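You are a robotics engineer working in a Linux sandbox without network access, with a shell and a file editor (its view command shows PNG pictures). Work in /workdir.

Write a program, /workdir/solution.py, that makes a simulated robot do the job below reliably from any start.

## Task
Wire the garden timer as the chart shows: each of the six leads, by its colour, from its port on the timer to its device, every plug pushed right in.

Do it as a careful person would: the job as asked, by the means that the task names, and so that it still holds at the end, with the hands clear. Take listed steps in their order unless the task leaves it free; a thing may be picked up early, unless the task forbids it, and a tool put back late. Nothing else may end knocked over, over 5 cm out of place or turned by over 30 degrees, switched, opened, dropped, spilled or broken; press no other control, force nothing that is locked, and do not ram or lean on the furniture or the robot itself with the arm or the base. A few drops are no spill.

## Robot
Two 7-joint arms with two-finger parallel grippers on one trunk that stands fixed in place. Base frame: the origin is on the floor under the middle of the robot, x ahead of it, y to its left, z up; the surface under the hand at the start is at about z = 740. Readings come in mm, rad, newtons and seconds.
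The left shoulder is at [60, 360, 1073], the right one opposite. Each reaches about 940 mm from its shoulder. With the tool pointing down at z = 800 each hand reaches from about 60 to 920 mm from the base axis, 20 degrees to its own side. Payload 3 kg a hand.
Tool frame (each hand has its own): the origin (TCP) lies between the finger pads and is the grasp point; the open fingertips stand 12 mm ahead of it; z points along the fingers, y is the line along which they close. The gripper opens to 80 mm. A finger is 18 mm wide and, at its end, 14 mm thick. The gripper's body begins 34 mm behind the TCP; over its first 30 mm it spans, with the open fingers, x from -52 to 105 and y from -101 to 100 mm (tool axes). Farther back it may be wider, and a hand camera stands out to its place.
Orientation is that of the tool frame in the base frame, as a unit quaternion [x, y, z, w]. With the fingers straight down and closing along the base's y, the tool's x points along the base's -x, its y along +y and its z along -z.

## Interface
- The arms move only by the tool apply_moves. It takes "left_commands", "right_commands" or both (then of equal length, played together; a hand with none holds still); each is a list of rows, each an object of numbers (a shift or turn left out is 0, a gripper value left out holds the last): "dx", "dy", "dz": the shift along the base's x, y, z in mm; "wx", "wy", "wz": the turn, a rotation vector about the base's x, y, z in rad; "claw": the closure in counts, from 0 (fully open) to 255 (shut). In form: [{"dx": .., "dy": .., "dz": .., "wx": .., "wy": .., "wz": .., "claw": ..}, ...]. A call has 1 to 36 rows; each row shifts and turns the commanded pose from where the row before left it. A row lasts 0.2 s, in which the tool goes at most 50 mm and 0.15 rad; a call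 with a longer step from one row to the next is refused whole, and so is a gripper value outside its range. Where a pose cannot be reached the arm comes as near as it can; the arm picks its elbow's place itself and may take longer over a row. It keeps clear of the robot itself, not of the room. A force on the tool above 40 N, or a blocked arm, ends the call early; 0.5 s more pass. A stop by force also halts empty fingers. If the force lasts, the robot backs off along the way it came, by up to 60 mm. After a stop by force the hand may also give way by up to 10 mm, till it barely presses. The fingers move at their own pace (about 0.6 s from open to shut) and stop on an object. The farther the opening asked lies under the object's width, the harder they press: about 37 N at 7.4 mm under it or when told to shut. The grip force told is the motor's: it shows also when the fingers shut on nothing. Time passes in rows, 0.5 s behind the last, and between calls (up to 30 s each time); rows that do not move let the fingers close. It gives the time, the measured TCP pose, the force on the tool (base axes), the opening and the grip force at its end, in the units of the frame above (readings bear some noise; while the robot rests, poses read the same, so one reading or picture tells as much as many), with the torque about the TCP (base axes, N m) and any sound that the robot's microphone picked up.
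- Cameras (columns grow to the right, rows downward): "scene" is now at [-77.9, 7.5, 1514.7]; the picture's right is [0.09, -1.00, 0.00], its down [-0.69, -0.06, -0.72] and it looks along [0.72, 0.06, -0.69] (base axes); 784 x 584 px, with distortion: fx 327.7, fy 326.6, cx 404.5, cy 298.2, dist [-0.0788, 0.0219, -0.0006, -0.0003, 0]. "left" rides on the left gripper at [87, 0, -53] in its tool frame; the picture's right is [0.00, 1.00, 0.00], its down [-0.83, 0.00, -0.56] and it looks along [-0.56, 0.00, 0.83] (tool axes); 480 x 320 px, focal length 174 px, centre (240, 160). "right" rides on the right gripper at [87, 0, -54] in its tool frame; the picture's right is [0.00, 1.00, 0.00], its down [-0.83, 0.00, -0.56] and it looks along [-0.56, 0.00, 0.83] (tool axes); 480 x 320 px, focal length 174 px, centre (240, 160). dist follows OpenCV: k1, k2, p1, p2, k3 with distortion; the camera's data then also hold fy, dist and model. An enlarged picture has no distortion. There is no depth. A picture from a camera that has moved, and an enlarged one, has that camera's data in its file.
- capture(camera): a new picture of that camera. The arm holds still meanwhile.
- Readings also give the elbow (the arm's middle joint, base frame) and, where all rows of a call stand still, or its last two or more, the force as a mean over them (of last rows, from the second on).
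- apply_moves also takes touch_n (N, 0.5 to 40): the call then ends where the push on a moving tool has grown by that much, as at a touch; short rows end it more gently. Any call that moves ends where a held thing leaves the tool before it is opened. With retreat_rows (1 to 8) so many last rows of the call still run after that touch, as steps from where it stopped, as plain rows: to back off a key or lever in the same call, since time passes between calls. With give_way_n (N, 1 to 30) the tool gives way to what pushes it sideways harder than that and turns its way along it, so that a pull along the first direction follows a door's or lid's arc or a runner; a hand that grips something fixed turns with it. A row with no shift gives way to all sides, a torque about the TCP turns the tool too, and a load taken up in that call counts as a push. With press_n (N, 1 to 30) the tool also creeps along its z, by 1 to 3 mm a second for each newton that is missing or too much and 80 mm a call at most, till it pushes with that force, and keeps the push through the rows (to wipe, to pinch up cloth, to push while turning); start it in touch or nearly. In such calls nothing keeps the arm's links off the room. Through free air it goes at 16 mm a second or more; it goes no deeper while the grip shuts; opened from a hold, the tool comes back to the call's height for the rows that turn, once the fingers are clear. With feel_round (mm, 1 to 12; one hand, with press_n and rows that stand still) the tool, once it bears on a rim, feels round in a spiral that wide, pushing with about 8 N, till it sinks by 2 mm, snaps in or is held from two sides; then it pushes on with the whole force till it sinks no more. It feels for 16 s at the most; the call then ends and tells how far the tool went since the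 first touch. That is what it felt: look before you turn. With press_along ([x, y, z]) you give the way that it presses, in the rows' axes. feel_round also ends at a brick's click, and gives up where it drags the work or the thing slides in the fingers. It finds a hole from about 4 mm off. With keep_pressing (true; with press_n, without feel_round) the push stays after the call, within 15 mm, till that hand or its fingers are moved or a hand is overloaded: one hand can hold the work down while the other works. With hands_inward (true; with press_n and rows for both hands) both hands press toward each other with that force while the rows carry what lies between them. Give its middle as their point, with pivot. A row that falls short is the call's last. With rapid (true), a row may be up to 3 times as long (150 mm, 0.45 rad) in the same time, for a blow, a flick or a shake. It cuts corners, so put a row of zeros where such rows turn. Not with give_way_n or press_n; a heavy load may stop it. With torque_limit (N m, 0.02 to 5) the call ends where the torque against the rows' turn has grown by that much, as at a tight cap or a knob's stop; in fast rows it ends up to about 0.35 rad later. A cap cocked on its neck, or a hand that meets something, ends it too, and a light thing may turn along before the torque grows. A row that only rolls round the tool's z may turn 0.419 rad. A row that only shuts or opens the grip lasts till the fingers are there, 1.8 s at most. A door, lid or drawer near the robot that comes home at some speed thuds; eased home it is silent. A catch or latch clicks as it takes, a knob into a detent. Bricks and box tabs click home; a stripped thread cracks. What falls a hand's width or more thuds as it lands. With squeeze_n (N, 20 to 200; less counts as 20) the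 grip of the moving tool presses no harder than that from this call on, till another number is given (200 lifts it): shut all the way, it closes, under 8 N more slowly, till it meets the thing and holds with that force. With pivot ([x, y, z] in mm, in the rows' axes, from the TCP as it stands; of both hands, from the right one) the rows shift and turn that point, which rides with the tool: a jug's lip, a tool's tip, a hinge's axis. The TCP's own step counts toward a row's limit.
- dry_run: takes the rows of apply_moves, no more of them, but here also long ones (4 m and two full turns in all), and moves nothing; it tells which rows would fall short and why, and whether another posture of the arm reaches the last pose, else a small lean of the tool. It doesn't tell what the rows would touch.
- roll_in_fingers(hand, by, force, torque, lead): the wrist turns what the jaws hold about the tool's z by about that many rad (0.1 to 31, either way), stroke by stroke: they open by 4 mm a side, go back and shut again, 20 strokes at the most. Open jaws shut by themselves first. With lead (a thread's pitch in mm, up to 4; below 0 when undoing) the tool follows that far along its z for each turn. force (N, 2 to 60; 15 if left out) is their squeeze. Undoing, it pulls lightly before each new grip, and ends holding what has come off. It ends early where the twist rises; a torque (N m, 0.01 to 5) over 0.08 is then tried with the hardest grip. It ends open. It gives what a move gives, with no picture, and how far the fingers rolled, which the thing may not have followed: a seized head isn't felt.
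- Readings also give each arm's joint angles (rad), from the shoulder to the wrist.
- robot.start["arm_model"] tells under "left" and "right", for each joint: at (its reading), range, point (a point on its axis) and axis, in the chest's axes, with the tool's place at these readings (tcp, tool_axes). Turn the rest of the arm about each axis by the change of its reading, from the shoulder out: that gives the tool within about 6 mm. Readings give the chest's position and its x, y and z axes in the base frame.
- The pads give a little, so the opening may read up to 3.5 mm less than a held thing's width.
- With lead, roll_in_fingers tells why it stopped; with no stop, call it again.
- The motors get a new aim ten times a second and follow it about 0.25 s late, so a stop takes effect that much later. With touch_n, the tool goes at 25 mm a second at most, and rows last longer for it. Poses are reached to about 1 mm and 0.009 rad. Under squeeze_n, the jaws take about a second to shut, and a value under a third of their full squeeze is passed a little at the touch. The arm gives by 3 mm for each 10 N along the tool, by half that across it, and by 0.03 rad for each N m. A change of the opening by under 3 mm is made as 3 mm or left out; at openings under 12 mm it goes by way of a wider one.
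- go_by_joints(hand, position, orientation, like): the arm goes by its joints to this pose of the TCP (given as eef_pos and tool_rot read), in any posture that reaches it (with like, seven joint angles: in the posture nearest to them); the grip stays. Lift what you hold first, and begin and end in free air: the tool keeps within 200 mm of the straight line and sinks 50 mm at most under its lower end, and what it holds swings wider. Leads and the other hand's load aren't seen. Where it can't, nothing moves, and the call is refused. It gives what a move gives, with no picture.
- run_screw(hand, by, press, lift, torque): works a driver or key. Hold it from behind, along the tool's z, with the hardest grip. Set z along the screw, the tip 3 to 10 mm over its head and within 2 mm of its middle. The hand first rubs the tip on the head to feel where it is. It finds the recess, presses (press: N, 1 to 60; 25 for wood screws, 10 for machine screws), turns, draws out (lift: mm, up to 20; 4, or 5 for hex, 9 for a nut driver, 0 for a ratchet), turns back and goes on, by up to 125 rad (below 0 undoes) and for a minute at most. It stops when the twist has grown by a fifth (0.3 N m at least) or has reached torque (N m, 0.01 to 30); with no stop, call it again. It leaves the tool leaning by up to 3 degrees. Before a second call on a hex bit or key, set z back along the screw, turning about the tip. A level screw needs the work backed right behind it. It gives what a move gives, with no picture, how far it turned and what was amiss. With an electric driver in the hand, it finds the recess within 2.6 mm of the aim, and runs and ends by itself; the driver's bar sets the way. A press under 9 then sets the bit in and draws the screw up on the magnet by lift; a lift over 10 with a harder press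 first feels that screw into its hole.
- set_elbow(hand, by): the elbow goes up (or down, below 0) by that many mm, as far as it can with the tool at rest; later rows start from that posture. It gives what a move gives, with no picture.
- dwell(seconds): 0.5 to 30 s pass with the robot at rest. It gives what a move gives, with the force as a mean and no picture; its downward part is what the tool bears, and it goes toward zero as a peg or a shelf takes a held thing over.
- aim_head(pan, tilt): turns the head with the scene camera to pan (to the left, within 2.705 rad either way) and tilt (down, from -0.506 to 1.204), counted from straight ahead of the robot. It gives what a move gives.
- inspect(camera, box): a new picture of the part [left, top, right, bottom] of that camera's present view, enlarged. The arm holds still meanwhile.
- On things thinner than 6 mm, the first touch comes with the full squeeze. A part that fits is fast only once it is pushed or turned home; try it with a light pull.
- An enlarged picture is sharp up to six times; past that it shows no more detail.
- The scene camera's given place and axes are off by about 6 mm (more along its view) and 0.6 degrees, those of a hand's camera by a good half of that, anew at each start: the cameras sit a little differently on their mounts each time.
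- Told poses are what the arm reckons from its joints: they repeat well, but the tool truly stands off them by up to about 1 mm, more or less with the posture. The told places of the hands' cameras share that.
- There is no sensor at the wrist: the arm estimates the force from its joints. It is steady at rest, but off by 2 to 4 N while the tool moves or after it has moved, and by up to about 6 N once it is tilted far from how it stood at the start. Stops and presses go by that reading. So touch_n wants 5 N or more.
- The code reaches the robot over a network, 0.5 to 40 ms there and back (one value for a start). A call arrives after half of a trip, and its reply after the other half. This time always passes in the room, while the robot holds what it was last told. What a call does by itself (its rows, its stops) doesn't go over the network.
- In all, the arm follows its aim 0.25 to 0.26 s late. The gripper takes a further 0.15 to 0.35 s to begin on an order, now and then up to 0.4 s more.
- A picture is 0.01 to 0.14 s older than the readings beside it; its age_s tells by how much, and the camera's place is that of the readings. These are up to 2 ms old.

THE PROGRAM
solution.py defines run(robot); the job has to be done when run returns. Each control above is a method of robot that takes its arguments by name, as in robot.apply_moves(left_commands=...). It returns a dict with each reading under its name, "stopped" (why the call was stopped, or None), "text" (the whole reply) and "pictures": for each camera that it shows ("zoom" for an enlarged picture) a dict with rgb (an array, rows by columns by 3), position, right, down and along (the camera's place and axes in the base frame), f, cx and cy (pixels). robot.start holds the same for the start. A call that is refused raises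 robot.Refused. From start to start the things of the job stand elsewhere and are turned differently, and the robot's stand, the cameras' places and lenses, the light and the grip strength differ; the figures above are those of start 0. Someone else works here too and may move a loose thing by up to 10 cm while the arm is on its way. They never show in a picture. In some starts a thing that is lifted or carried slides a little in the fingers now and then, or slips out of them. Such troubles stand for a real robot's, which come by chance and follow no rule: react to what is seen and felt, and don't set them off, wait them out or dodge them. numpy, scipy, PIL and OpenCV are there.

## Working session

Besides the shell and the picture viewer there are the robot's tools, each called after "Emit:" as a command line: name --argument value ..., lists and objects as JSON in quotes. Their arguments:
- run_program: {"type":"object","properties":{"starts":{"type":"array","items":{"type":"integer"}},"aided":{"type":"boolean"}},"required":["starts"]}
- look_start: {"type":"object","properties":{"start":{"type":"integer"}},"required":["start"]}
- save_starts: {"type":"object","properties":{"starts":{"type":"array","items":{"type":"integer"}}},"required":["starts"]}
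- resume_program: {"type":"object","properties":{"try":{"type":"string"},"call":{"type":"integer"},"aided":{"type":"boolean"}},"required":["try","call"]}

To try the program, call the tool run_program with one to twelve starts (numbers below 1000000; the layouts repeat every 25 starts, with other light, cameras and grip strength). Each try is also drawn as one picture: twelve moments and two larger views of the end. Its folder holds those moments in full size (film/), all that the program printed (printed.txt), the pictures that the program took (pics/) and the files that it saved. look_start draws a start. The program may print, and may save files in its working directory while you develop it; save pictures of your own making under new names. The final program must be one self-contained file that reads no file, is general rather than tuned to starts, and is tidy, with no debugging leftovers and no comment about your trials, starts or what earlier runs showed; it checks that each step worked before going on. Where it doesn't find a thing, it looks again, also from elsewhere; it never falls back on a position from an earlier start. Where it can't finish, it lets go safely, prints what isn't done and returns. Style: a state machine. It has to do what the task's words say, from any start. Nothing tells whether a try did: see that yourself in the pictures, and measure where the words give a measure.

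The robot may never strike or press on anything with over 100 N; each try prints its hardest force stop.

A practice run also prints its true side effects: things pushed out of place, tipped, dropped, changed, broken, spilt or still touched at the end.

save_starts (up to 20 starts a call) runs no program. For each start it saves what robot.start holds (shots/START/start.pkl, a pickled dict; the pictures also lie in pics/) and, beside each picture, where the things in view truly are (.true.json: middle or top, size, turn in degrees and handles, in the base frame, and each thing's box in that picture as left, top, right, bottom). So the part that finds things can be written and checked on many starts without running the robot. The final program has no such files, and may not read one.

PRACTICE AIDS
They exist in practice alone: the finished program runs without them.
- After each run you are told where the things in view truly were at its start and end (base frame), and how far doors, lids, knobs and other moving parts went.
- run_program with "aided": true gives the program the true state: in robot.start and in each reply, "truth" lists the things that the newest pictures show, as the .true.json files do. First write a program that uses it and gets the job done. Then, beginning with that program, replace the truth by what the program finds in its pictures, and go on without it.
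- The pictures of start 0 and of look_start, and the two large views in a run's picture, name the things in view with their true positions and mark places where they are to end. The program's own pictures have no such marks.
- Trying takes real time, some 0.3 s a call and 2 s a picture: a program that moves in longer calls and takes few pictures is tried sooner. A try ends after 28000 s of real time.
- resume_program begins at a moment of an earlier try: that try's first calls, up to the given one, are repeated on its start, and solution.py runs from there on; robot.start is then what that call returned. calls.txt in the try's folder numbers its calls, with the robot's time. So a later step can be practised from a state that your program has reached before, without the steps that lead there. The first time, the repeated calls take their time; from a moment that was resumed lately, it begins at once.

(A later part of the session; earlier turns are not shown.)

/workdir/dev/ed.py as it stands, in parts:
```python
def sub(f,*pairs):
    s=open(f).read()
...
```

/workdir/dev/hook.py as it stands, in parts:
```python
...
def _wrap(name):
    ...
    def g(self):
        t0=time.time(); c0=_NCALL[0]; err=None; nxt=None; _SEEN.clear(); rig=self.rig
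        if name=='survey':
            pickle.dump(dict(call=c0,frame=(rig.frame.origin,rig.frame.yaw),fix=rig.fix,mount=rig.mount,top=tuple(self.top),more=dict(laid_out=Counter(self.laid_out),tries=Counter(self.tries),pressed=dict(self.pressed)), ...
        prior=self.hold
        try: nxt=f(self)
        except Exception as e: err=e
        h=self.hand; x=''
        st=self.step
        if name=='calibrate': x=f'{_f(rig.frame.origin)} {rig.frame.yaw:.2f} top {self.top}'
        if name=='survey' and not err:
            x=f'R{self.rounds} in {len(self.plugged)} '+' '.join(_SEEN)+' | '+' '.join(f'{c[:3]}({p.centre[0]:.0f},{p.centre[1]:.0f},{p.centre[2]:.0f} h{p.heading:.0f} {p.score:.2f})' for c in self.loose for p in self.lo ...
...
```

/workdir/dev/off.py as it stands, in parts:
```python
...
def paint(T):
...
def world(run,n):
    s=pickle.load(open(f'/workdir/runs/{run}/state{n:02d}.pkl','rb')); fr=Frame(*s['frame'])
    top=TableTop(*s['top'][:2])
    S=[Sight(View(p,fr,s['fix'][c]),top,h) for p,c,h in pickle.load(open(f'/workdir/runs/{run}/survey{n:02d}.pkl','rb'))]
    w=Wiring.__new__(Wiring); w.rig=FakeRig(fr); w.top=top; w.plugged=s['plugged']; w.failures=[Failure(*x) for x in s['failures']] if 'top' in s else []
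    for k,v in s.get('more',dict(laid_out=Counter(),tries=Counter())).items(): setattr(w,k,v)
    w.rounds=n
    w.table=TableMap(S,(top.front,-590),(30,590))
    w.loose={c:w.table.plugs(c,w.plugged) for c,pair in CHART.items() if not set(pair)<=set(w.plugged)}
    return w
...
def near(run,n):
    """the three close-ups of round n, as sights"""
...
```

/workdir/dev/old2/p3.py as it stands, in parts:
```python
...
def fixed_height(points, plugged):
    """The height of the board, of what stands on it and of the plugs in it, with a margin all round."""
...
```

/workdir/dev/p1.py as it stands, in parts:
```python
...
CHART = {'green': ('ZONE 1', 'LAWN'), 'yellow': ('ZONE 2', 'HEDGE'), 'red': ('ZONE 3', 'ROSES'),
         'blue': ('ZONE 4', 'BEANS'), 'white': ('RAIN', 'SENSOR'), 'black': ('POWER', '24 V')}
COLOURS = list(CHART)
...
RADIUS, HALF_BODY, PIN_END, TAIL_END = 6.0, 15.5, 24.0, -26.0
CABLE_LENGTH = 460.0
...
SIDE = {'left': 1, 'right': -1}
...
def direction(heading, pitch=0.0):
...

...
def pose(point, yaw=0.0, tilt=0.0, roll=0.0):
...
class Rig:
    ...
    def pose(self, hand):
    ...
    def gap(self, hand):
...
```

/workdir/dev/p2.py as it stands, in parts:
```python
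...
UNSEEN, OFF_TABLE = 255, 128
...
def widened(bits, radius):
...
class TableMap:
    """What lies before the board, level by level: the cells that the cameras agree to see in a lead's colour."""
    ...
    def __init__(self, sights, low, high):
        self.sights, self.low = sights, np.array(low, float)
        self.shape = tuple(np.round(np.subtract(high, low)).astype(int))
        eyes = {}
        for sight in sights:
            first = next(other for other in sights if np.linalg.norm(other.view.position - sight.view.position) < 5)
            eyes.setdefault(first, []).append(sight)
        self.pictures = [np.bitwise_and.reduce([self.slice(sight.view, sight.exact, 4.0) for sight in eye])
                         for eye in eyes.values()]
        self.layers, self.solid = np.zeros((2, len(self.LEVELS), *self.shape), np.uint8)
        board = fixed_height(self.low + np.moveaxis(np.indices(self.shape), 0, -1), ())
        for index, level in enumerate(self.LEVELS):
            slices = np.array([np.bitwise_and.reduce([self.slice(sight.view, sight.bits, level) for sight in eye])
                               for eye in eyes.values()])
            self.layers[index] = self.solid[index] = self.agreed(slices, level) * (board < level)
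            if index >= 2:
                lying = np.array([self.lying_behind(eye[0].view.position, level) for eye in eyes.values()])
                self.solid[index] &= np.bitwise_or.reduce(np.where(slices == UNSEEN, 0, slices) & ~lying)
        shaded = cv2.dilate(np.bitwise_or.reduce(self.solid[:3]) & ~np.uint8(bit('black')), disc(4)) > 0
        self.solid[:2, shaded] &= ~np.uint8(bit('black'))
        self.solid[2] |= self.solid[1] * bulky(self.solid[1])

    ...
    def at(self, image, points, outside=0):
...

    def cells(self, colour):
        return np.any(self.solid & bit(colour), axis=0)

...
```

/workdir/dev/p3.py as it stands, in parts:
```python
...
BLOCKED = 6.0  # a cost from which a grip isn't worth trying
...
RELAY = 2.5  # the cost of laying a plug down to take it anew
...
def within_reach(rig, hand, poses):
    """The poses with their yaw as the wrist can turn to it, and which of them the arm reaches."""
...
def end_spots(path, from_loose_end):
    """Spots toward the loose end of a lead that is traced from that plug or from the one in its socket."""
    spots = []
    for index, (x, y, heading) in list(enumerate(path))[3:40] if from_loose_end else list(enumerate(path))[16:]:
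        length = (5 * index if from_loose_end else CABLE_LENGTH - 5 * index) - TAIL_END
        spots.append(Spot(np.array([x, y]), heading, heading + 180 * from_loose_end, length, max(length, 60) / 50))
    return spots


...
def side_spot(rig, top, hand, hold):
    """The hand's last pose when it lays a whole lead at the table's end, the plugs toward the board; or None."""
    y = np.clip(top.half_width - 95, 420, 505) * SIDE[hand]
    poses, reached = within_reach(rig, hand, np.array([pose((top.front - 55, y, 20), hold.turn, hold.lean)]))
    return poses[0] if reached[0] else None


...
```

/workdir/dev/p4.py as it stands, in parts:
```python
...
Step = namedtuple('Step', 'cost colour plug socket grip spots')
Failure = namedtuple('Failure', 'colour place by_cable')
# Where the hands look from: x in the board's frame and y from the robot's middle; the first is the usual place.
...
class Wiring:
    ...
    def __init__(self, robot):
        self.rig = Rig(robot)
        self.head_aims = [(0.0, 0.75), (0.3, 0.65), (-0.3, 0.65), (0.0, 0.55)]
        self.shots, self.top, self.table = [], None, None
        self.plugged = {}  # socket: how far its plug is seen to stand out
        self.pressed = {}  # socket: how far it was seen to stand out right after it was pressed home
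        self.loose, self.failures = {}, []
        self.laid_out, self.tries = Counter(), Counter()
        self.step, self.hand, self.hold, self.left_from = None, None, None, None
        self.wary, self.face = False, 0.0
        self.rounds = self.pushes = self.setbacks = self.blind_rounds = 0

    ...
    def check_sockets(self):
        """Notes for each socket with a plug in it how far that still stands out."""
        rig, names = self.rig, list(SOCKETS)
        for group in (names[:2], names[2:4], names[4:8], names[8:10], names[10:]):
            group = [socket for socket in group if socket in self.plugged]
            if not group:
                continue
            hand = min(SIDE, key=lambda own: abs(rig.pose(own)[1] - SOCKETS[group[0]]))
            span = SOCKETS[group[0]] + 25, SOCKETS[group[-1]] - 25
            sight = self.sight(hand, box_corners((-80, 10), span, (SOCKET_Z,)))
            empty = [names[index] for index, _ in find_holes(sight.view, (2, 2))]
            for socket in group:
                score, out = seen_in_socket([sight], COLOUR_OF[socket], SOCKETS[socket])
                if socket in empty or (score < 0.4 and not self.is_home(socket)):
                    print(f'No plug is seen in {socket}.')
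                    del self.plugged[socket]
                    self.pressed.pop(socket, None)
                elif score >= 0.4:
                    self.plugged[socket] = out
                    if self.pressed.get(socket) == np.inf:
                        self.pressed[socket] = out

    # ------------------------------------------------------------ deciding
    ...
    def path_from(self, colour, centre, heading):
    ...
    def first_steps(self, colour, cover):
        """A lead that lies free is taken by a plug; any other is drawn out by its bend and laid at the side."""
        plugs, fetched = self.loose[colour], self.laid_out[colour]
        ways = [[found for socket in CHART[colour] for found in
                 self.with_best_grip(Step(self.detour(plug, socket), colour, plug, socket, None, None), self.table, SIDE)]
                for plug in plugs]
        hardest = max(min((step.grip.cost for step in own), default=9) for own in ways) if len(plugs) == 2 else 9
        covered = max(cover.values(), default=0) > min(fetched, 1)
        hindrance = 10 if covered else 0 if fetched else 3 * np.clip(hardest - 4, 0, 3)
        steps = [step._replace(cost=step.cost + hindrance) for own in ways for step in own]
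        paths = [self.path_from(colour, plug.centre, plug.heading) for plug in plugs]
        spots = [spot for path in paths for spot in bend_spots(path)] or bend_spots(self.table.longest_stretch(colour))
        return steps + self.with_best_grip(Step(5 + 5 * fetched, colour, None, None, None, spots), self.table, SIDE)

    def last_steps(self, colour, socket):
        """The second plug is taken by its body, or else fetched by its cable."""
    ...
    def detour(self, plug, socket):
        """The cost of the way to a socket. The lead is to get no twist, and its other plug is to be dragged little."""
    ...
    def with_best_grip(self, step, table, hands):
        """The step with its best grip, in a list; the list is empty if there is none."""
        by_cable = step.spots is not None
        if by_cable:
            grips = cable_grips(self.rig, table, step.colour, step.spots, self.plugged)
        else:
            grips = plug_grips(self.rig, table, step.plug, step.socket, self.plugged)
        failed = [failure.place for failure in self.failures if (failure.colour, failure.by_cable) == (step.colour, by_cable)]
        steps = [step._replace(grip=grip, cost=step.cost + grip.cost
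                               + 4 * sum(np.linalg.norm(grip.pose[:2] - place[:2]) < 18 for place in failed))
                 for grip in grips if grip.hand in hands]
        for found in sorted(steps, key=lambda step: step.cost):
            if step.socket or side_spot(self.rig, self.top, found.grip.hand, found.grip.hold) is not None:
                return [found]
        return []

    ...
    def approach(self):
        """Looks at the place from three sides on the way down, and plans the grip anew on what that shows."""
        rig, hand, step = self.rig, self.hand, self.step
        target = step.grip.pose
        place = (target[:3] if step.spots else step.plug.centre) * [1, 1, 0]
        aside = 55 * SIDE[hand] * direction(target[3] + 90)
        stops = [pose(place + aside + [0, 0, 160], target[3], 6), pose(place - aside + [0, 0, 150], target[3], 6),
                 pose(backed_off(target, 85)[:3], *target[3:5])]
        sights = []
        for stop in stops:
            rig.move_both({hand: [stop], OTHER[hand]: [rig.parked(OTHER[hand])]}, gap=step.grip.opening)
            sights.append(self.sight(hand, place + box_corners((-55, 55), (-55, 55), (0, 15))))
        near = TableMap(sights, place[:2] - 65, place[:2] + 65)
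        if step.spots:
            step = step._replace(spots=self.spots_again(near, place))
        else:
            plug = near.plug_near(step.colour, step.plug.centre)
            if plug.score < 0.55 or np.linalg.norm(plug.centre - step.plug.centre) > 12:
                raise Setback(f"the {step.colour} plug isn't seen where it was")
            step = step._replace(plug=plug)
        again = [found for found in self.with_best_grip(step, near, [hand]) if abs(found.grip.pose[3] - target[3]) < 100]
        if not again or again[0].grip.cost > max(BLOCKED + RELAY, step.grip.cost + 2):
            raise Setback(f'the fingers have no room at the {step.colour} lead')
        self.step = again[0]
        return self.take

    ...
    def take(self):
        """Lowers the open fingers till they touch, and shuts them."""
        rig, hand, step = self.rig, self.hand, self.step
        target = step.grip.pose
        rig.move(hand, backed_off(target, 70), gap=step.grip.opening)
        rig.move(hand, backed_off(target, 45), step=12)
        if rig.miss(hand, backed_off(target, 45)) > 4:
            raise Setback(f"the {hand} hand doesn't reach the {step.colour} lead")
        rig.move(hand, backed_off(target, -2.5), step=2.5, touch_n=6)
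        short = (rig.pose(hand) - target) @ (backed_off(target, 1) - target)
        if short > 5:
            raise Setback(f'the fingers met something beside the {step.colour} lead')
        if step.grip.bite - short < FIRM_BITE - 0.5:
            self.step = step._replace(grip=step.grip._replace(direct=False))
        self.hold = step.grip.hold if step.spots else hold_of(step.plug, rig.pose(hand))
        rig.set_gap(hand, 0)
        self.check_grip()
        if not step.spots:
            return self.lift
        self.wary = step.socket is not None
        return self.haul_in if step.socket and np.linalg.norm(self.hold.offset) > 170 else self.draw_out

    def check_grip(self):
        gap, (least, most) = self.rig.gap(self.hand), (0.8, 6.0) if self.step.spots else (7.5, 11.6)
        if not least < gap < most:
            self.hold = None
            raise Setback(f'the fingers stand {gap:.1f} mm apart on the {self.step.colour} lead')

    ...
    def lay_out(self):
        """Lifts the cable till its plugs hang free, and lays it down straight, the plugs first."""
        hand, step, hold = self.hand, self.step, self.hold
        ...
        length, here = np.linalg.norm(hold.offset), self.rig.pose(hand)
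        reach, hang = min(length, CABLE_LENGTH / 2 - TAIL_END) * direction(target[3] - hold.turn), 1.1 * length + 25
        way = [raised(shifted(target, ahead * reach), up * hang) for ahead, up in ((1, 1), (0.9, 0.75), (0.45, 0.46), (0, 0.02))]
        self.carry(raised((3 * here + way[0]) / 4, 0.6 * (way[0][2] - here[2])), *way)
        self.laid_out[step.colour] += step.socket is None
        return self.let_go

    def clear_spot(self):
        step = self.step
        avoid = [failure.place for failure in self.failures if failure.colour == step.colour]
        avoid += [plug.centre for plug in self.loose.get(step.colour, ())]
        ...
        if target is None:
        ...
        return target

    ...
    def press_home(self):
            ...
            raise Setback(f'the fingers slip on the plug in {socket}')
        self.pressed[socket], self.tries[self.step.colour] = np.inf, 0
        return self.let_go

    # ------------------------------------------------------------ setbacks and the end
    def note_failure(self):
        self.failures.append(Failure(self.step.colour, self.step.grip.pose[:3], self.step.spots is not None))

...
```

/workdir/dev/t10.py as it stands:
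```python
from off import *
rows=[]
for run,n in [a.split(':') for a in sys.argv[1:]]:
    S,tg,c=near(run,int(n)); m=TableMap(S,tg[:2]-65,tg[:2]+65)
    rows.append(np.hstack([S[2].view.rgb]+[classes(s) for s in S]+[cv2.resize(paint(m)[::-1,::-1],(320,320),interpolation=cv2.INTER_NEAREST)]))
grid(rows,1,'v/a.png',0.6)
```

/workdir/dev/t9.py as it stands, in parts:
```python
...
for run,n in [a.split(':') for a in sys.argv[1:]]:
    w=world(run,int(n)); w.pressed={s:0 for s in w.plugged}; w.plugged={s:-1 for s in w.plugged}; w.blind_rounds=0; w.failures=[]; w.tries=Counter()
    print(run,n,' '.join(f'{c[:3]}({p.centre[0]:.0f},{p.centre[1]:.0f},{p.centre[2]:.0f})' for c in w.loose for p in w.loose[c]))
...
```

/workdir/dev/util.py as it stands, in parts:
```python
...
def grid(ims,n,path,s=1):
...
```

View /workdir/dev/v/a.png

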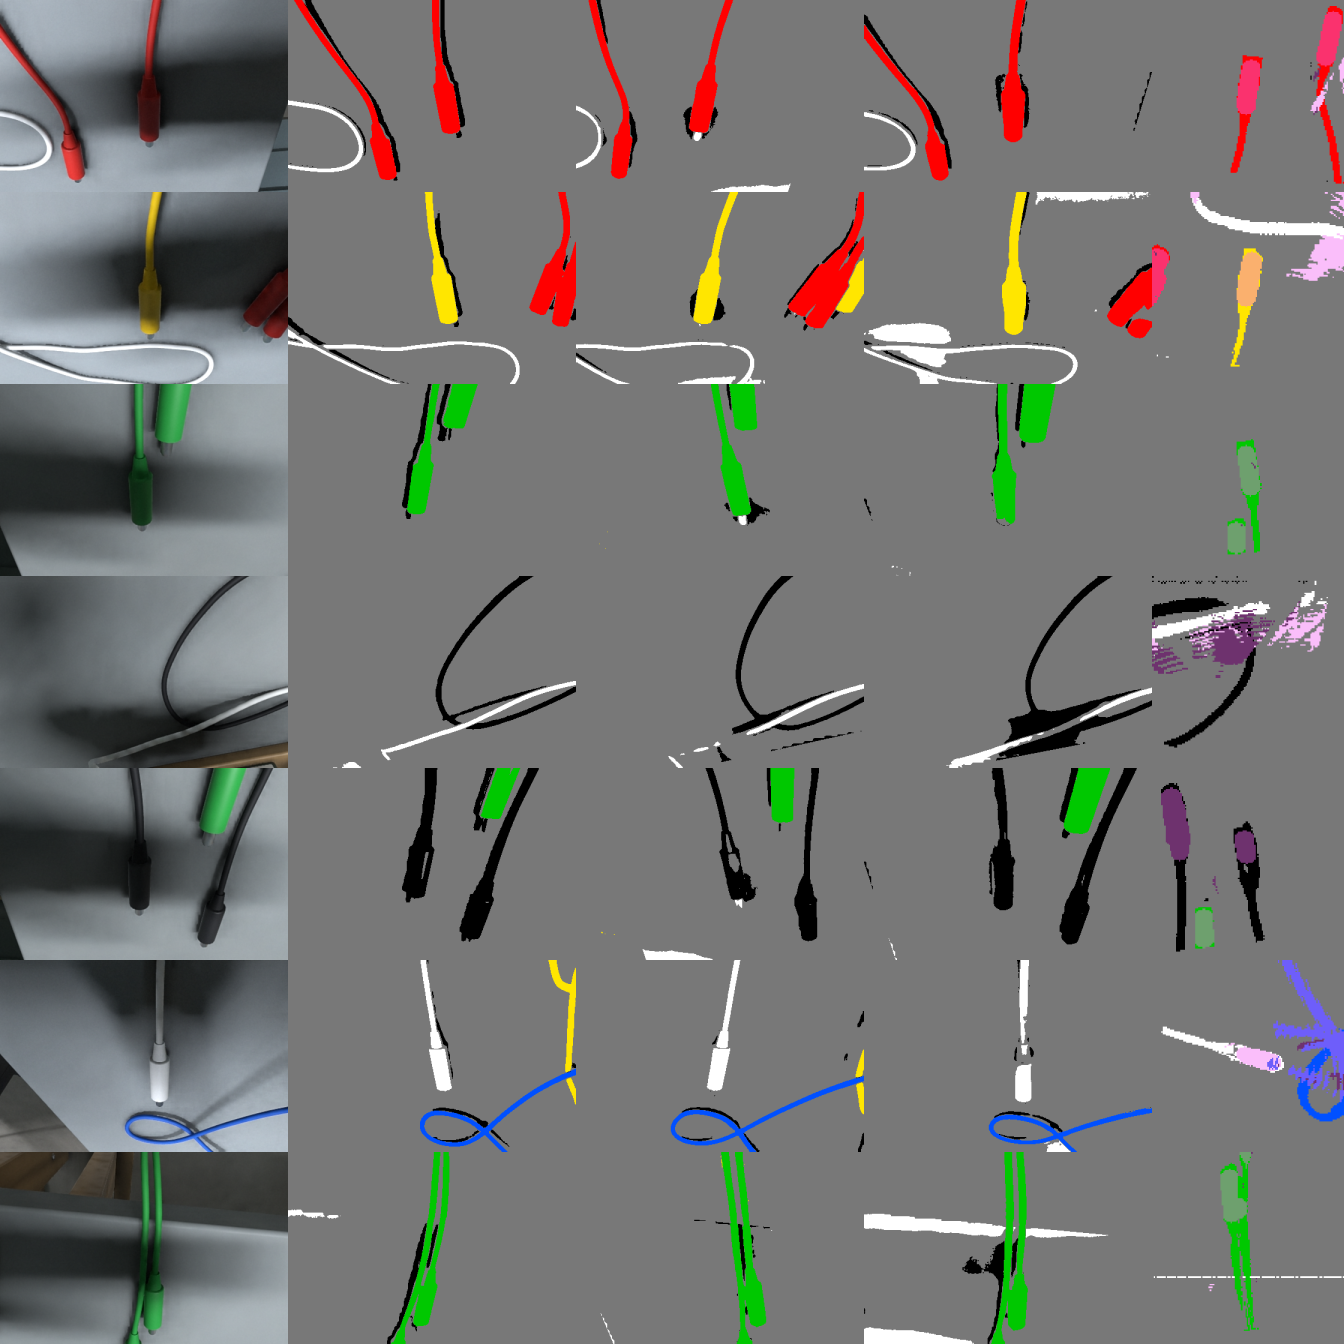

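```bash
cd /workdir/dev; python - <<'E'
from ed import *
sub('p2.py',("""    def cells(self, colour):
""","""    def confirm_with(self, other):
        \"\"\"Drops what a map from other eyes doesn't show nearby: shadows and false depths.\"\"\"
        seen = other.at(other.solid, self.grid, UNSEEN)
        for index, layer in enumerate(self.solid):
            layer &= widened(np.bitwise_or.reduce(seen[max(0, index - 2):index + 3]), 6)

    def cells(self, colour):
"""),
("""        board = fixed_height(self.low + np.moveaxis(np.indices(self.shape), 0, -1), ())
""","""        self.grid = self.low + np.moveaxis(np.indices(self.shape), 0, -1)
        board = fixed_height(self.grid, ())
"""))
sub('p3.py',("""    poses, reached = within_reach(rig, hand, np.array([pose((top.front - 55, y, 20), hold.turn, hold.lean)]))
""","""    x = top.front - 35 + 0.4 * (np.linalg.norm(hold.offset) + TAIL_END - CABLE_LENGTH / 2)
    poses, reached = within_reach(rig, hand, np.array([pose((x, y, 20), hold.turn, hold.lean)]))
"""),
("list(enumerate(path))[3:40] if from_loose_end","list(enumerate(path))[3:28] if from_loose_end"))
sub('p4.py',("""        near = TableMap(sights, place[:2] - 65, place[:2] + 65)
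""","""        near = TableMap(sights, place[:2] - 65, place[:2] + 65)
        near.confirm_with(self.table)
"""),
("""        if not again or again[0].grip.cost > max(BLOCKED + RELAY, step.grip.cost + 2):
""","""        patience = max(BLOCKED + RELAY, step.grip.cost + 2) + 3 * len(self.failures[step.colour])
        if not again or again[0].grip.cost > patience:
"""),
("Failure = namedtuple('Failure', 'colour place by_cable')","Failure = namedtuple('Failure', 'place by_cable')"),
("self.loose, self.failures = {}, []","self.loose, self.failures = {}, {colour: [] for colour in COLOURS}"),
("[failure.place for failure in self.failures if (failure.colour, failure.by_cable) == (step.colour, by_cable)]","[failure.place for failure in self.failures[step.colour] if failure.by_cable == by_cable]"),
("[failure.place for failure in self.failures if failure.colour == step.colour]","[failure.place for failure in self.failures[step.colour]]"),
("self.failures.append(Failure(self.step.colour, self.step.grip.pose[:3], self.step.spots is not None))","self.failures[self.step.colour].append(Failure(self.step.grip.pose[:3], self.step.spots is not None))"),
("""                    if self.pressed.get(socket) == np.inf:
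                        self.pressed[socket] = out
""","""                    if socket in self.pressed:
                        self.pressed[socket] = min(self.pressed[socket], out)
"""),
("how far it was seen to stand out right after it was pressed home","the least that it was seen to stand out since it was pressed home"),
("""        if short > 5:
""","""        if short > (7 if step.spots else 5):
"""),
("""        gap, (least, most) = self.rig.gap(self.hand), (0.8, 6.0) if self.step.spots else (7.5, 11.6)
""","""        gap = self.rig.gap(self.hand)
        least, most = (7.5, 11.6) if not self.step.spots else (0.8, 6.5) if self.step.socket else (0.8, 4.2)
"""),
("""        reach, hang = min(length, CABLE_LENGTH / 2 - TAIL_END) * direction(target[3] - hold.turn), 1.1 * length + 25
""","""        reach, hang = (length if step.socket else -50 - target[0]) * direction(target[3] - hold.turn), 1.1 * length + 25
"""),
("""        self.laid_out[step.colour] += step.socket is None
""","""        if step.socket is None:
            self.laid_out[step.colour] += 1
            self.failures[step.colour].clear()
"""),
("""        self.pressed[socket], self.tries[self.step.colour] = np.inf, 0
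""","""        self.pressed[socket], self.tries[self.step.colour] = np.inf, 0
        self.failures[self.step.colour].clear()
"""),
("""        paths = [self.path_from(colour, plug.centre, plug.heading) for plug in plugs]
""","""        paths = [self.path_from(colour, plug.centre, plug.heading) for plug in plugs]
        for plug, path in zip(plugs, paths) if fetched else ():
            socket = min(CHART[colour], key=lambda name: self.detour(plug, name))
            steps += self.with_best_grip(Step(BLOCKED + hindrance, colour, plug, socket, None, end_spots(path, True)), self.table, SIDE)
"""))
sub('hook.py',("failures=[tuple(x) for x in self.failures]","failures={c:[tuple(x) for x in v] for c,v in self.failures.items()}"),
("w.failures=[Failure(*x) for x in s['failures']]","w.failures={c:[Failure(*x) for x in v] for c,v in s['failures'].items()}"))
sub('off.py',("w.failures=[Failure(*x) for x in s['failures']] if 'top' in s else []","w.failures={c:[Failure(*x) for x in s['failures'][c]] if isinstance(s['failures'],dict) else [] for c in COLOURS}"))
sub('t9.py',("w.failures=[]; ",""))
sub('t10.py',("m=TableMap(S,tg[:2]-65,tg[:2]+65)","m=TableMap(S,tg[:2]-65,tg[:2]+65); w=world(run,int(n)); m.confirm_with(w.table); big.append(paint(w.table)[::-1,::-1])"),("rows=[]","rows=[];big=[]"),("grid(rows,1,'v/a.png',0.6)","grid([np.hstack([r[:,:480],r[:,-320:],cv2.copyMakeBorder(b,0,320-len(b),5,0,0)]) for r,b in zip(rows,big)],1,'v/a.png',0.7)"))
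E
python t10.py 017_start3:2 017_start3:11 017_start3:29 017_start3:19 017_start3:36 017_start4:10;  python t9.py 017_start3:8 017_start3:41 017_start3:22 017_start3:33
```

```text
017_start3 8 gre(-58,-190,6) gre(-97,-129,6) yel(-183,128,6) yel(-180,201,6) red(-142,481,6) red(-126,496,6) blu(-163,-159,6) blu(-168,-86,6) whi(-154,288,6) whi(-159,182,9) bla(-98,-39,6) bla(-153,10,6)
  order [('red', [0.0, -22.0]), ('yellow', [0.0, -59.0]), ('blue', [0.0, -46.0]), ('white', [0.0, -24.0]), ('black', [0.0, -16.0]), ('green', [1.0, -66.0])]
  red->ZONE 3 left 8.3/2.3 CABLE [-199.2, 526.3, 12.0, -23.3, 0.0, 0.0]
017_start3 41 gre(-86,-481,6) gre(-211,-507,6) red(-138,483,6)
  order [('green', [0.0, -66.0]), ('red', [0.0, -25.0])]
  green->ZONE 1 right 1.7/0.7 direct [-212.3, -501.8, 14.0, -76.7, 16.0, 0.0]
017_start3 22 gre(-58,-513,6) gre(-109,-505,6) red(-138,483,6) bla(-149,-44,6) bla(-87,-69,6)
  order [('red', [0.0, -24.0]), ('green', [0.0, -10.0]), ('black', [0.0, -37.0])]
  red->ZONE 3 left 7.9/1.9 CABLE [-189.9, 501.1, 12.0, 1.0, 0.0, 0.0]
017_start3 33 gre(-148,-490,6) gre(-150,-482,21) red(-133,488,6)
  order [('green', [0.0, -51.0]), ('red', [0.0, -25.0])]
  green->ZONE 1 right 5.7/4.7 direct [-150.3, -489.6, 14.0, 0.6, 16.0, 0.0]
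```

View /workdir/dev/v/a.png

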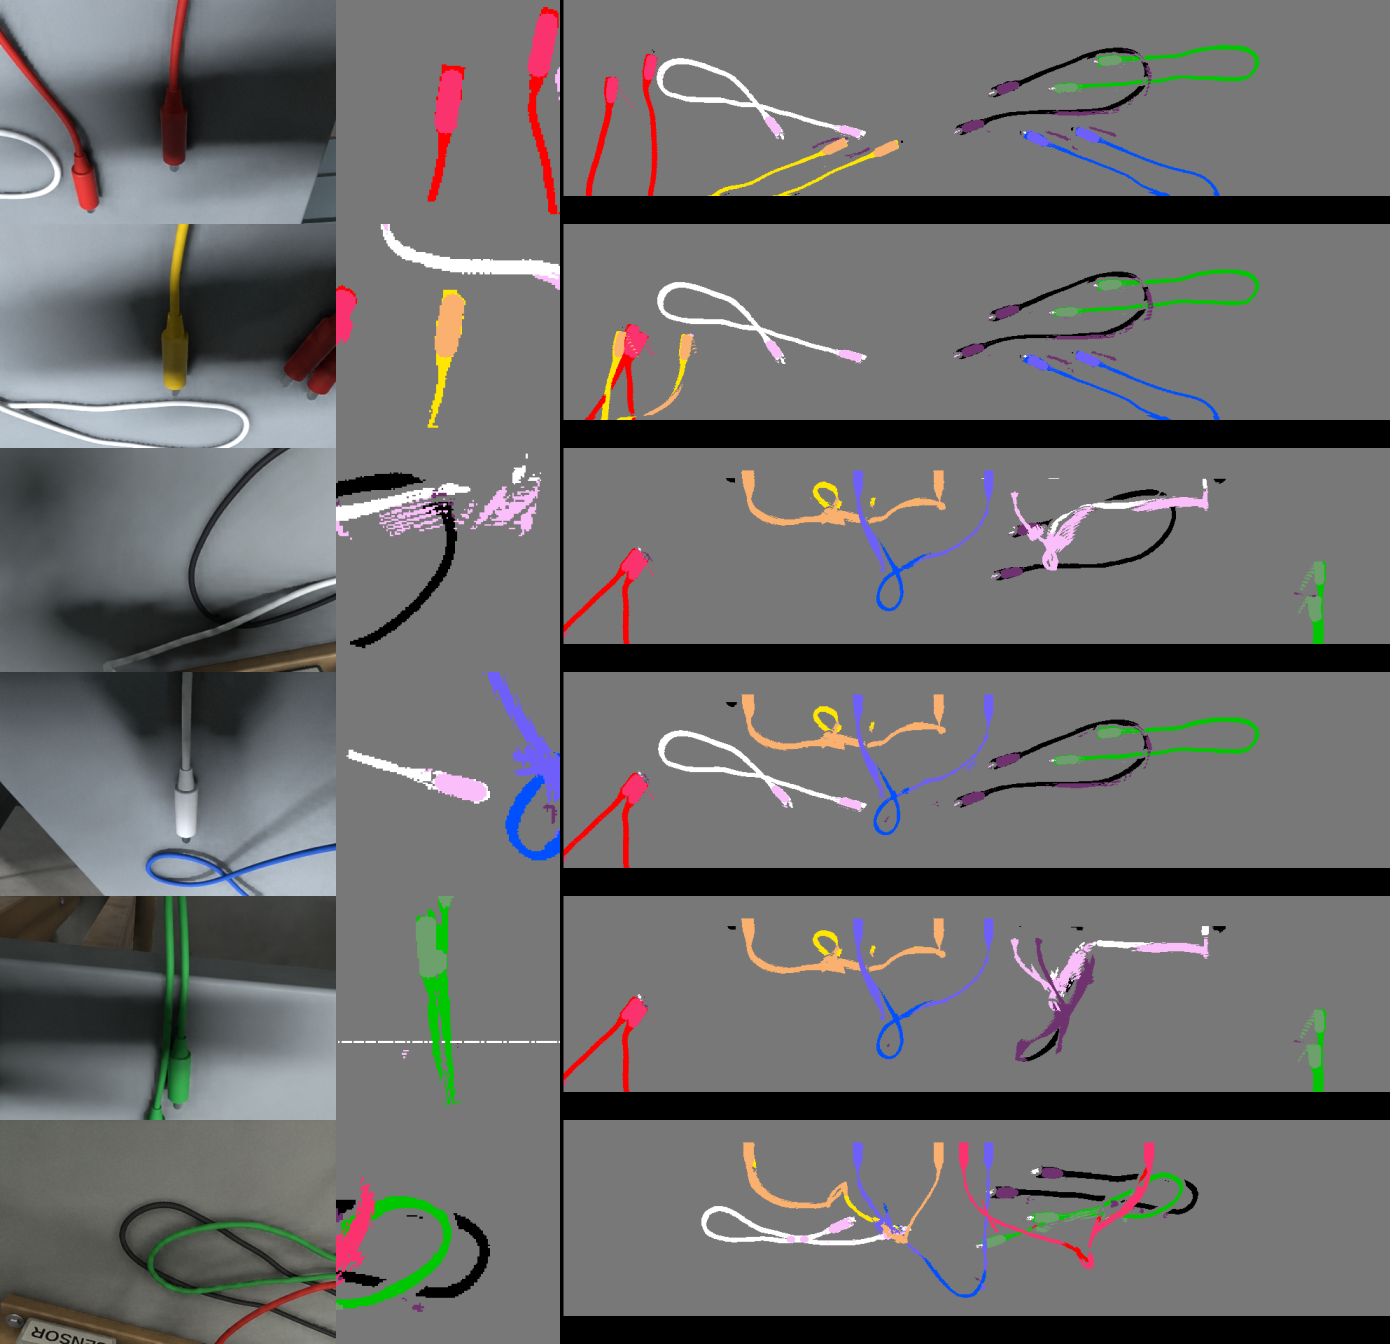

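```bash
cd /workdir; cat dev/mk.sh; wc -l dev/p*.py dev/hook.py; dev/mk.sh "stop=45"; python -m pyflakes solution.py | head
```

```text
#!/bin/bash
cd /workdir
cat dev/p1.py dev/p2.py dev/p3.py dev/p4.py dev/hook.py > solution.py
echo "_DEV.update($1)" >> solution.py
python -m pyflakes solution.py 2>/dev/null | head; python -c "import ast;ast.parse(open('solution.py').read())"
  374 dev/p1.py
  370 dev/p2.py
  214 dev/p3.py
  519 dev/p4.py
  118 dev/hook.py
 1595 total
python3.13: No module named pyflakes
```

```bash
cd /workdir; cat dev/p1.py
```

```text
"""Wire the garden timer: plug both ends of the six leads into the sockets that the chart names.

All work is done in the board's frame: its origin lies on the table under the middle of the
timer's front, x points into the sockets, y runs along them to the left, z is up. Units: mm, degrees.
"""
import contextlib
import itertools
from collections import Counter, namedtuple

import cv2
import numpy as np
from scipy.optimize import least_squares
from scipy.spatial.transform import Rotation

# The board: each socket's place along its front, and the chart.
SOCKETS = {'HEDGE': 325, 'LAWN': 247, 'BEANS': 169, 'ZONE 1': 90, 'ZONE 2': 54, 'ZONE 3': 18,
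           'ZONE 4': -18, 'RAIN': -54, 'POWER': -90, '24 V': -169, 'ROSES': -247, 'SENSOR': -325}
CHART = {'green': ('ZONE 1', 'LAWN'), 'yellow': ('ZONE 2', 'HEDGE'), 'red': ('ZONE 3', 'ROSES'),
         'blue': ('ZONE 4', 'BEANS'), 'white': ('RAIN', 'SENSOR'), 'black': ('POWER', '24 V')}
COLOURS = list(CHART)
COLOUR_OF = {socket: colour for colour, pair in CHART.items() for socket in pair}
SOCKET_Z = 48.0
HOLES = np.array([[0.0, y, SOCKET_Z] for y in SOCKETS.values()])

# A plug, measured along its axis from the middle of its body.
RADIUS, HALF_BODY, PIN_END, TAIL_END = 6.0, 15.5, 24.0, -26.0
CABLE_LENGTH = 460.0

# The robot.
TABLE_Z = 740.0
SIDE = {'left': 1, 'right': -1}
OTHER = {'left': 'right', 'right': 'left'}
SHOULDER = np.array([60.0, 360.0, 1073.0])
PARK = np.array([450.0, 470.0, 1000.0])
ELBOW_OUT = [-0.5, 0.55, 0.8, 1.56, -0.35, 1.3, 0.3]  # joint angles that keep an arm out of the head's view
TOOL_DOWN = np.diag([-1.0, 1.0, -1.0])
ROW_MM, ROW_RAD, MAX_ROWS = 45.0, 0.14, 36
STIFFNESS = 3.3  # N for each mm that the arm gives


class Setback(Exception):
    """A step did not work; the text says what was seen or felt."""


class Stuck(Setback):
    """An empty hand was stopped by a force."""


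# ---------------------------------------------------------------- geometry

def unit(v):
    return v / np.linalg.norm(v)


def wrap(angle):
    return (angle + 180.0) % 360.0 - 180.0


def bearing(way):
    return np.degrees(np.arctan2(way[1], way[0]))


def direction(heading, pitch=0.0):
    heading, pitch = np.radians(heading), np.radians(pitch)
    return np.array([np.cos(heading) * np.cos(pitch), np.sin(heading) * np.cos(pitch), np.sin(pitch)])


def tool_axes(yaw, tilt=0.0, roll=0.0):
    """Fingers down and the camera behind; tilt points the fingers ahead, roll to the left."""
    return Rotation.from_euler('ZXY', np.transpose([yaw, roll, -tilt]), degrees=True).as_matrix() @ TOOL_DOWN


def pose(point, yaw=0.0, tilt=0.0, roll=0.0):
    return np.array([*point, yaw, tilt, roll], float)


def shifted(target, by):
    return target + [*by, 0, 0, 0]


def raised(target, by):
    return shifted(target, (0, 0, by))


def backed_off(target, by):
    """A pose farther up the way that the fingers come down: upright, but for their roll."""
    return shifted(target, -by * tool_axes(target[3], 0, target[5])[:, 2])


def partner(socket):
    """The socket at the other end of the same lead."""
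    first, second = CHART[COLOUR_OF[socket]]
    return second if socket == first else first


def seat(socket, out=0.0):
    """The middle of a plug that stands so far out of its socket."""
    return np.array([-HALF_BODY - out, SOCKETS[socket], SOCKET_Z])


def fixed_height(points, plugged):
    """The height of the board, of what stands on it and of the plugs in it, with a margin all round."""
    x, y = points[..., 0], points[..., 1]
    devices = np.where(x > 56, 114, np.interp(x, (28, 56), (63, 88)))
    timer = np.where(x > 50, 78, 63)
    height = np.where(x > -3, np.where(np.abs(y) < 125, timer, devices), np.where(x > -12, 12, -1.0))
    height = np.minimum(height, np.where(np.abs(y) < 364, np.inf, np.where(np.abs(y) < 380, 16, -1.0)))
    for socket in plugged:
        over_plug = (x > -45) & (np.abs(y - SOCKETS[socket]) < 8.5)
        height = np.maximum(height, np.where(over_plug, SOCKET_Z + RADIUS + 1, -1.0))
    return height


def box_corners(xs, ys, zs):
    return np.array(list(itertools.product(xs, ys, zs)), float)


def disc(radius):
    return cv2.getStructuringElement(cv2.MORPH_ELLIPSE, (2 * radius + 1, 2 * radius + 1))


class Frame:
    """A frame that stands upright in the base frame."""

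    def __init__(self, origin=(0.0, 0.0, TABLE_Z), yaw=0.0):
        self.origin, self.yaw = np.array(origin, float), yaw
        self.axes = Rotation.from_euler('z', yaw, degrees=True).as_matrix()

    def from_base(self, points):
        return (points - self.origin) @ self.axes

    def to_base(self, points):
        return points @ self.axes.T + self.origin


class View:
    """A picture with its camera's place in a frame; fix corrects the mount and the focal length."""

    def __init__(self, picture, frame, fix):
        told = np.column_stack([picture['right'], picture['down'], picture['along']])
        self.picture, self.rgb = picture, picture['rgb']
        self.position = frame.from_base(picture['position'] + told @ fix[:3])
        self.axes = frame.axes.T @ told @ Rotation.from_rotvec(fix[3:6]).as_matrix()
        self.f = picture['f'] * (1 + fix[6])
        self.centre = np.array([picture['cx'], picture['cy']]) - 0.5
        self.size = np.array(self.rgb.shape[1::-1])

    def depth(self, points):
        return (points - self.position) @ self.axes[:, 2]

    def project(self, points):
        local = (points - self.position) @ self.axes
        return self.centre + self.f * local[..., :2] / np.maximum(local[..., 2:], 1.0)

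    def sample(self, points, image=None):
        """The picture's values at a grid of points, and which of the points it shows."""
        uv = np.clip(self.project(points), -10, 5000).astype(np.float32)
        shown = np.all((uv >= 0) & (uv <= self.size - 1), axis=-1)
        image = self.rgb if image is None else image
        return cv2.remap(image, uv, None, cv2.INTER_LINEAR, borderMode=cv2.BORDER_REPLICATE), shown


def plane(xs, ys, zs):
    """A grid of points; one of the three coordinates is a single number."""
    return np.stack(np.meshgrid(xs, ys, zs, indexing='ij'), axis=-1).squeeze().astype(np.float32)


# ---------------------------------------------------------------- the robot

class Rig:
    """Moves, readings and pictures, all in the present frame."""

    def __init__(self, robot):
        self.robot, self.reading, self.frame = robot, robot.start, Frame()
        self.fix = {camera: np.zeros(7) for camera in ('scene', *SIDE)}
        self.yaw = dict.fromkeys(SIDE, 0.0)
        self.lens = dict(robot.start['pictures'])
        self.mount = {}
        for hand in SIDE:
            view = self.view(hand, self.lens[hand])
            tcp, axes = self.tool(hand)
            self.mount[hand] = (view.position - tcp) @ axes, axes.T @ view.axes

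    def tool(self, hand):
        axes = self.frame.axes.T @ Rotation.from_quat(self.reading[hand + '_tool_rot']).as_matrix()
        return self.frame.from_base(np.array(self.reading[hand + '_eef_pos'])), axes

    def pose(self, hand):
        tcp, axes = self.tool(hand)
        yaw, roll, lean = Rotation.from_matrix(axes @ TOOL_DOWN).as_euler('ZXY', degrees=True)
        return pose(tcp, self.yaw[hand] + wrap(yaw - self.yaw[hand]), -lean, roll)

    def force(self, hand):
        return np.array(self.reading[hand + '_contact_force']) @ self.frame.axes

    def gap(self, hand):
        return self.reading[hand + '_finger_gap']

    def shoulder(self, hand):
        return self.frame.from_base(SHOULDER * [1, SIDE[hand], 1])

    def parked(self, hand):
        return pose(self.frame.from_base(PARK * [1, SIDE[hand], 1]))

    def row(self, shift=(0, 0, 0), turn=(0, 0, 0)):
        values = np.concatenate([self.frame.axes @ shift, self.frame.axes @ turn])
        return dict(zip(('dx', 'dy', 'dz', 'wx', 'wy', 'wz'), map(float, values)))

    def rows_through(self, hand, targets, step):
        rows, last = [], self.pose(hand)
        for target in targets:
            change = target - last
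            count = max(np.linalg.norm(change[:3]) / step, np.radians(np.abs(change[3:]).sum()) / ROW_RAD)
            count = max(1, int(np.ceil(count)))
            for stage in np.linspace(last, target, count + 1)[1:]:
                turn = Rotation.from_matrix(tool_axes(*stage[3:]) @ tool_axes(*last[3:]).T).as_rotvec()
                rows.append(self.row(stage[:3] - last[:3], turn))
                last = stage
        return rows

    def play(self, rows, **options):
        """Plays the rows of one or both hands; tells why the arms stopped early, if they did."""
        length = max(map(len, rows.values()))
        rows = {hand: own + [self.row()] * (length - len(own)) for hand, own in rows.items()}
        for first in range(0, length, MAX_ROWS):
            part = {hand + '_commands': own[first:first + MAX_ROWS] for hand, own in rows.items()}
            self.reading = self.robot.apply_moves(**part, **options)
            for hand in rows:
                turned = sum(row['wz'] for row in part[hand + '_commands'])
                self.yaw[hand] += np.degrees(turned) / 2
                self.yaw[hand] = self.pose(hand)[3]
            if self.reading['stopped']:
                break
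        return self.reading['stopped']

    def move(self, hand, *targets, gap=None, step=ROW_MM, **options):
        """Takes one hand through the poses, with the fingers going to the gap if one is given."""
        rows = self.rows_through(hand, targets, step) + [self.row()]
        if gap is not None:
            rows[0]['claw'] = claw_for(gap)
        return self.play({hand: rows}, **options)

    def move_both(self, ways, gap=None, **options):
        rows = {hand: self.rows_through(hand, way, ROW_MM) + [self.row()] for hand, way in ways.items()}
        if gap is not None:
            for own in rows.values():
                own[0]['claw'] = claw_for(gap)
        if self.play(rows, **options):
            raise Stuck('an arm was held up on its way')

    def shift(self, hand, by, step, rest=1, **options):
        """Moves the commanded place, which under load differs from the measured one."""
        count = max(1, int(np.ceil(np.linalg.norm(by) / step)))
        return self.play({hand: [self.row(np.array(by) / count)] * count + [self.row()] * rest}, **options)

    def miss(self, hand, target):
        """How far the hand is from a pose; a degree counts like a millimetre."""
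        return np.linalg.norm(self.pose(hand) - target)

    def spread_elbow(self, hand):
        if SIDE[hand] * self.reading[hand + '_elbow'][1] < SHOULDER[1] - 20:
            place, turn = ([float(part) for part in self.reading[hand + name]] for name in ('_eef_pos', '_tool_rot'))
            with contextlib.suppress(self.robot.Refused):
                self.reading = self.robot.go_by_joints(hand=hand, position=place, orientation=turn, like=ELBOW_OUT)

    def set_gap(self, hand, gap):
        self.play({hand: [dict(self.row(), claw=claw_for(gap))]})

    def view(self, camera, picture):
        return View(picture, self.frame, self.fix[camera])

    def aim_head(self, pan, tilt):
        self.reading = self.robot.aim_head(pan=float(pan), tilt=float(tilt))
        self.lens['scene'] = self.robot.capture(camera='scene')['pictures']['scene']

    def look(self, camera, points):
        """An enlarged picture of the part of the camera's view that holds these points."""
        lens = self.view(camera, self.lens[camera])
        if camera in SIDE:
            tcp, axes = self.tool(camera)
            lens.position, lens.axes = tcp + axes @ self.mount[camera][0], axes @ self.mount[camera][1]
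        rays = (lens.project(np.array(points, float)) - lens.centre) / lens.f
        k1, k2 = self.lens[camera].get('dist', (0, 0))[:2]
        spread = np.minimum((rays ** 2).sum(axis=1, keepdims=True), 2.0)
        uv = np.clip(lens.centre + lens.f * rays * (1 + k1 * spread + k2 * spread ** 2), 0, lens.size)
        size = lens.size * np.clip((np.ptp(uv, axis=0) / lens.size).max(), 1 / 6, 1)
        corner = np.clip((uv.min(axis=0) + uv.max(axis=0) - size) / 2, 0, lens.size - size)
        box = [int(round(v)) for v in (*corner, *(corner + size))]
        return self.view(camera, self.robot.inspect(camera=camera, box=box)['pictures']['zoom'])


def claw_for(gap):
    return int(round(255 * (1 - gap / 80.0)))


# ---------------------------------------------------------------- finding the board

def dark_dots(view, xs, ys):
    """Places at the sockets' height where the picture shows a small dark dot on a light ground."""
    grid = plane(xs, ys, SOCKET_Z)
    rgb, shown = view.sample(grid)
    grey = cv2.GaussianBlur(rgb.astype(np.float32).mean(axis=2), (0, 0), 1.0)
    ring = np.zeros((15, 15), np.uint8)
    cv2.ellipse(ring, (7, 7), (6, 7), 0, 0, 360, 1)
    contrast = 1 - grey / (cv2.erode(grey, ring) + 1)
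    peaks = (contrast > 0.3) & (contrast == cv2.dilate(contrast, disc(4))) & shown
    return grid[peaks][:, :2]


def match_board(dots):
    """The board's frame, from the row of dots that is spaced like its sockets; None if there is none."""
    best, best_count = None, 8
    span = SOCKETS['ZONE 1'] - SOCKETS['POWER']
    for left, right in itertools.permutations(dots, 2):
        along = (left - right) / span
        if abs(np.linalg.norm(along) - 1) < 0.04 and along[1] > 0.8:
            expected = (left + right) / 2 + HOLES[:, 1:2] * along
            count = (np.linalg.norm(expected[:, None] - dots, axis=2).min(axis=1) < 5).sum()
            if count > best_count:
                best_count = count
                best = Frame([*(left + right) / 2, TABLE_Z], np.degrees(np.arctan2(-along[0], along[1])))
    return best


def find_holes(view, doubt):
    """The pixels of the sockets that a view shows; doubt is how far off they may be, sideways and in height."""
    pitch, rim = 0.25, 24
    radii = np.hypot(*np.mgrid[-rim:rim + 1, -rim:rim + 1]) * pitch
    dot, within = np.clip(radii - 2.7, 0, 1).astype(np.float32), (radii < 6).astype(np.float32)
    ys, zs = (np.arange(-reach / pitch - rim, reach / pitch + rim + 1) * pitch for reach in doubt)
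    grey = view.rgb.astype(np.float32).mean(axis=2)
    likeness = {}
    for index, hole in enumerate(HOLES):
        patch, shown = view.sample(hole + plane(0, ys, zs), grey)
        if shown.mean() > 0.4 and view.f / view.depth(hole) > 1.0:
            match = np.nan_to_num(cv2.matchTemplate(patch, dot, cv2.TM_CCOEFF_NORMED, mask=within), posinf=0)
            whole = cv2.erode(shown.astype(np.uint8), np.ones(dot.shape, np.uint8))[rim:-rim, rim:-rim]
            likeness[index] = np.clip(match, 0, 1) * whole
    if not likeness:
        return []
    ys, zs = ys[rim:-rim], zs[rim:-rim]
    votes = sum(cv2.dilate(match, disc(10)) ** 6 for match in likeness.values())
    common = np.unravel_index(cv2.GaussianBlur(votes, (0, 0), 4).argmax(), votes.shape)
    near = np.hypot(ys[:, None] - ys[common[0]], zs - zs[common[1]]) < 5
    found = []
    for index, match in likeness.items():
        row, column = np.unravel_index((match * near).argmax(), match.shape)
        if match[row, column] > 0.88:
            found.append((index, view.project(HOLES[index] + [0, ys[row], zs[column]])))
    return found


def adjust(rig, sightings):
    """Fits the board's place and all cameras' errors to the sightings; gives the typical miss in mm."""
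    cameras = list(rig.fix)
    spread = np.concatenate([[6, 6, 12, .012, .012, .012, .01] if c == 'scene' else [4, 4, 6, .006, .006, .006, .01]
                             for c in cameras])

    def unpack(values):
        return Frame(values[:3], values[3]), dict(zip(cameras, (values[4:] * spread).reshape(-1, 7)))

    def misses(values):
        frame, fix = unpack(values)
        parts = []
        for camera, picture, found in sightings:
            view, holes = View(picture, frame, fix[camera]), HOLES[[index for index, _ in found]]
            parts.append(((view.project(holes) - [uv for _, uv in found]) * view.depth(holes)[:, None] / view.f).ravel())
        return np.concatenate(parts)

    first = np.concatenate([rig.frame.origin, [rig.frame.yaw], np.zeros(len(spread))])
    fit = least_squares(lambda v: np.concatenate([misses(v) / 0.5, v[4:], [v[2] - TABLE_Z]]), first,
                        loss='soft_l1', x_scale='jac')
    rig.frame, rig.fix = unpack(fit.x)
    return np.median(np.abs(misses(fit.x)))
```

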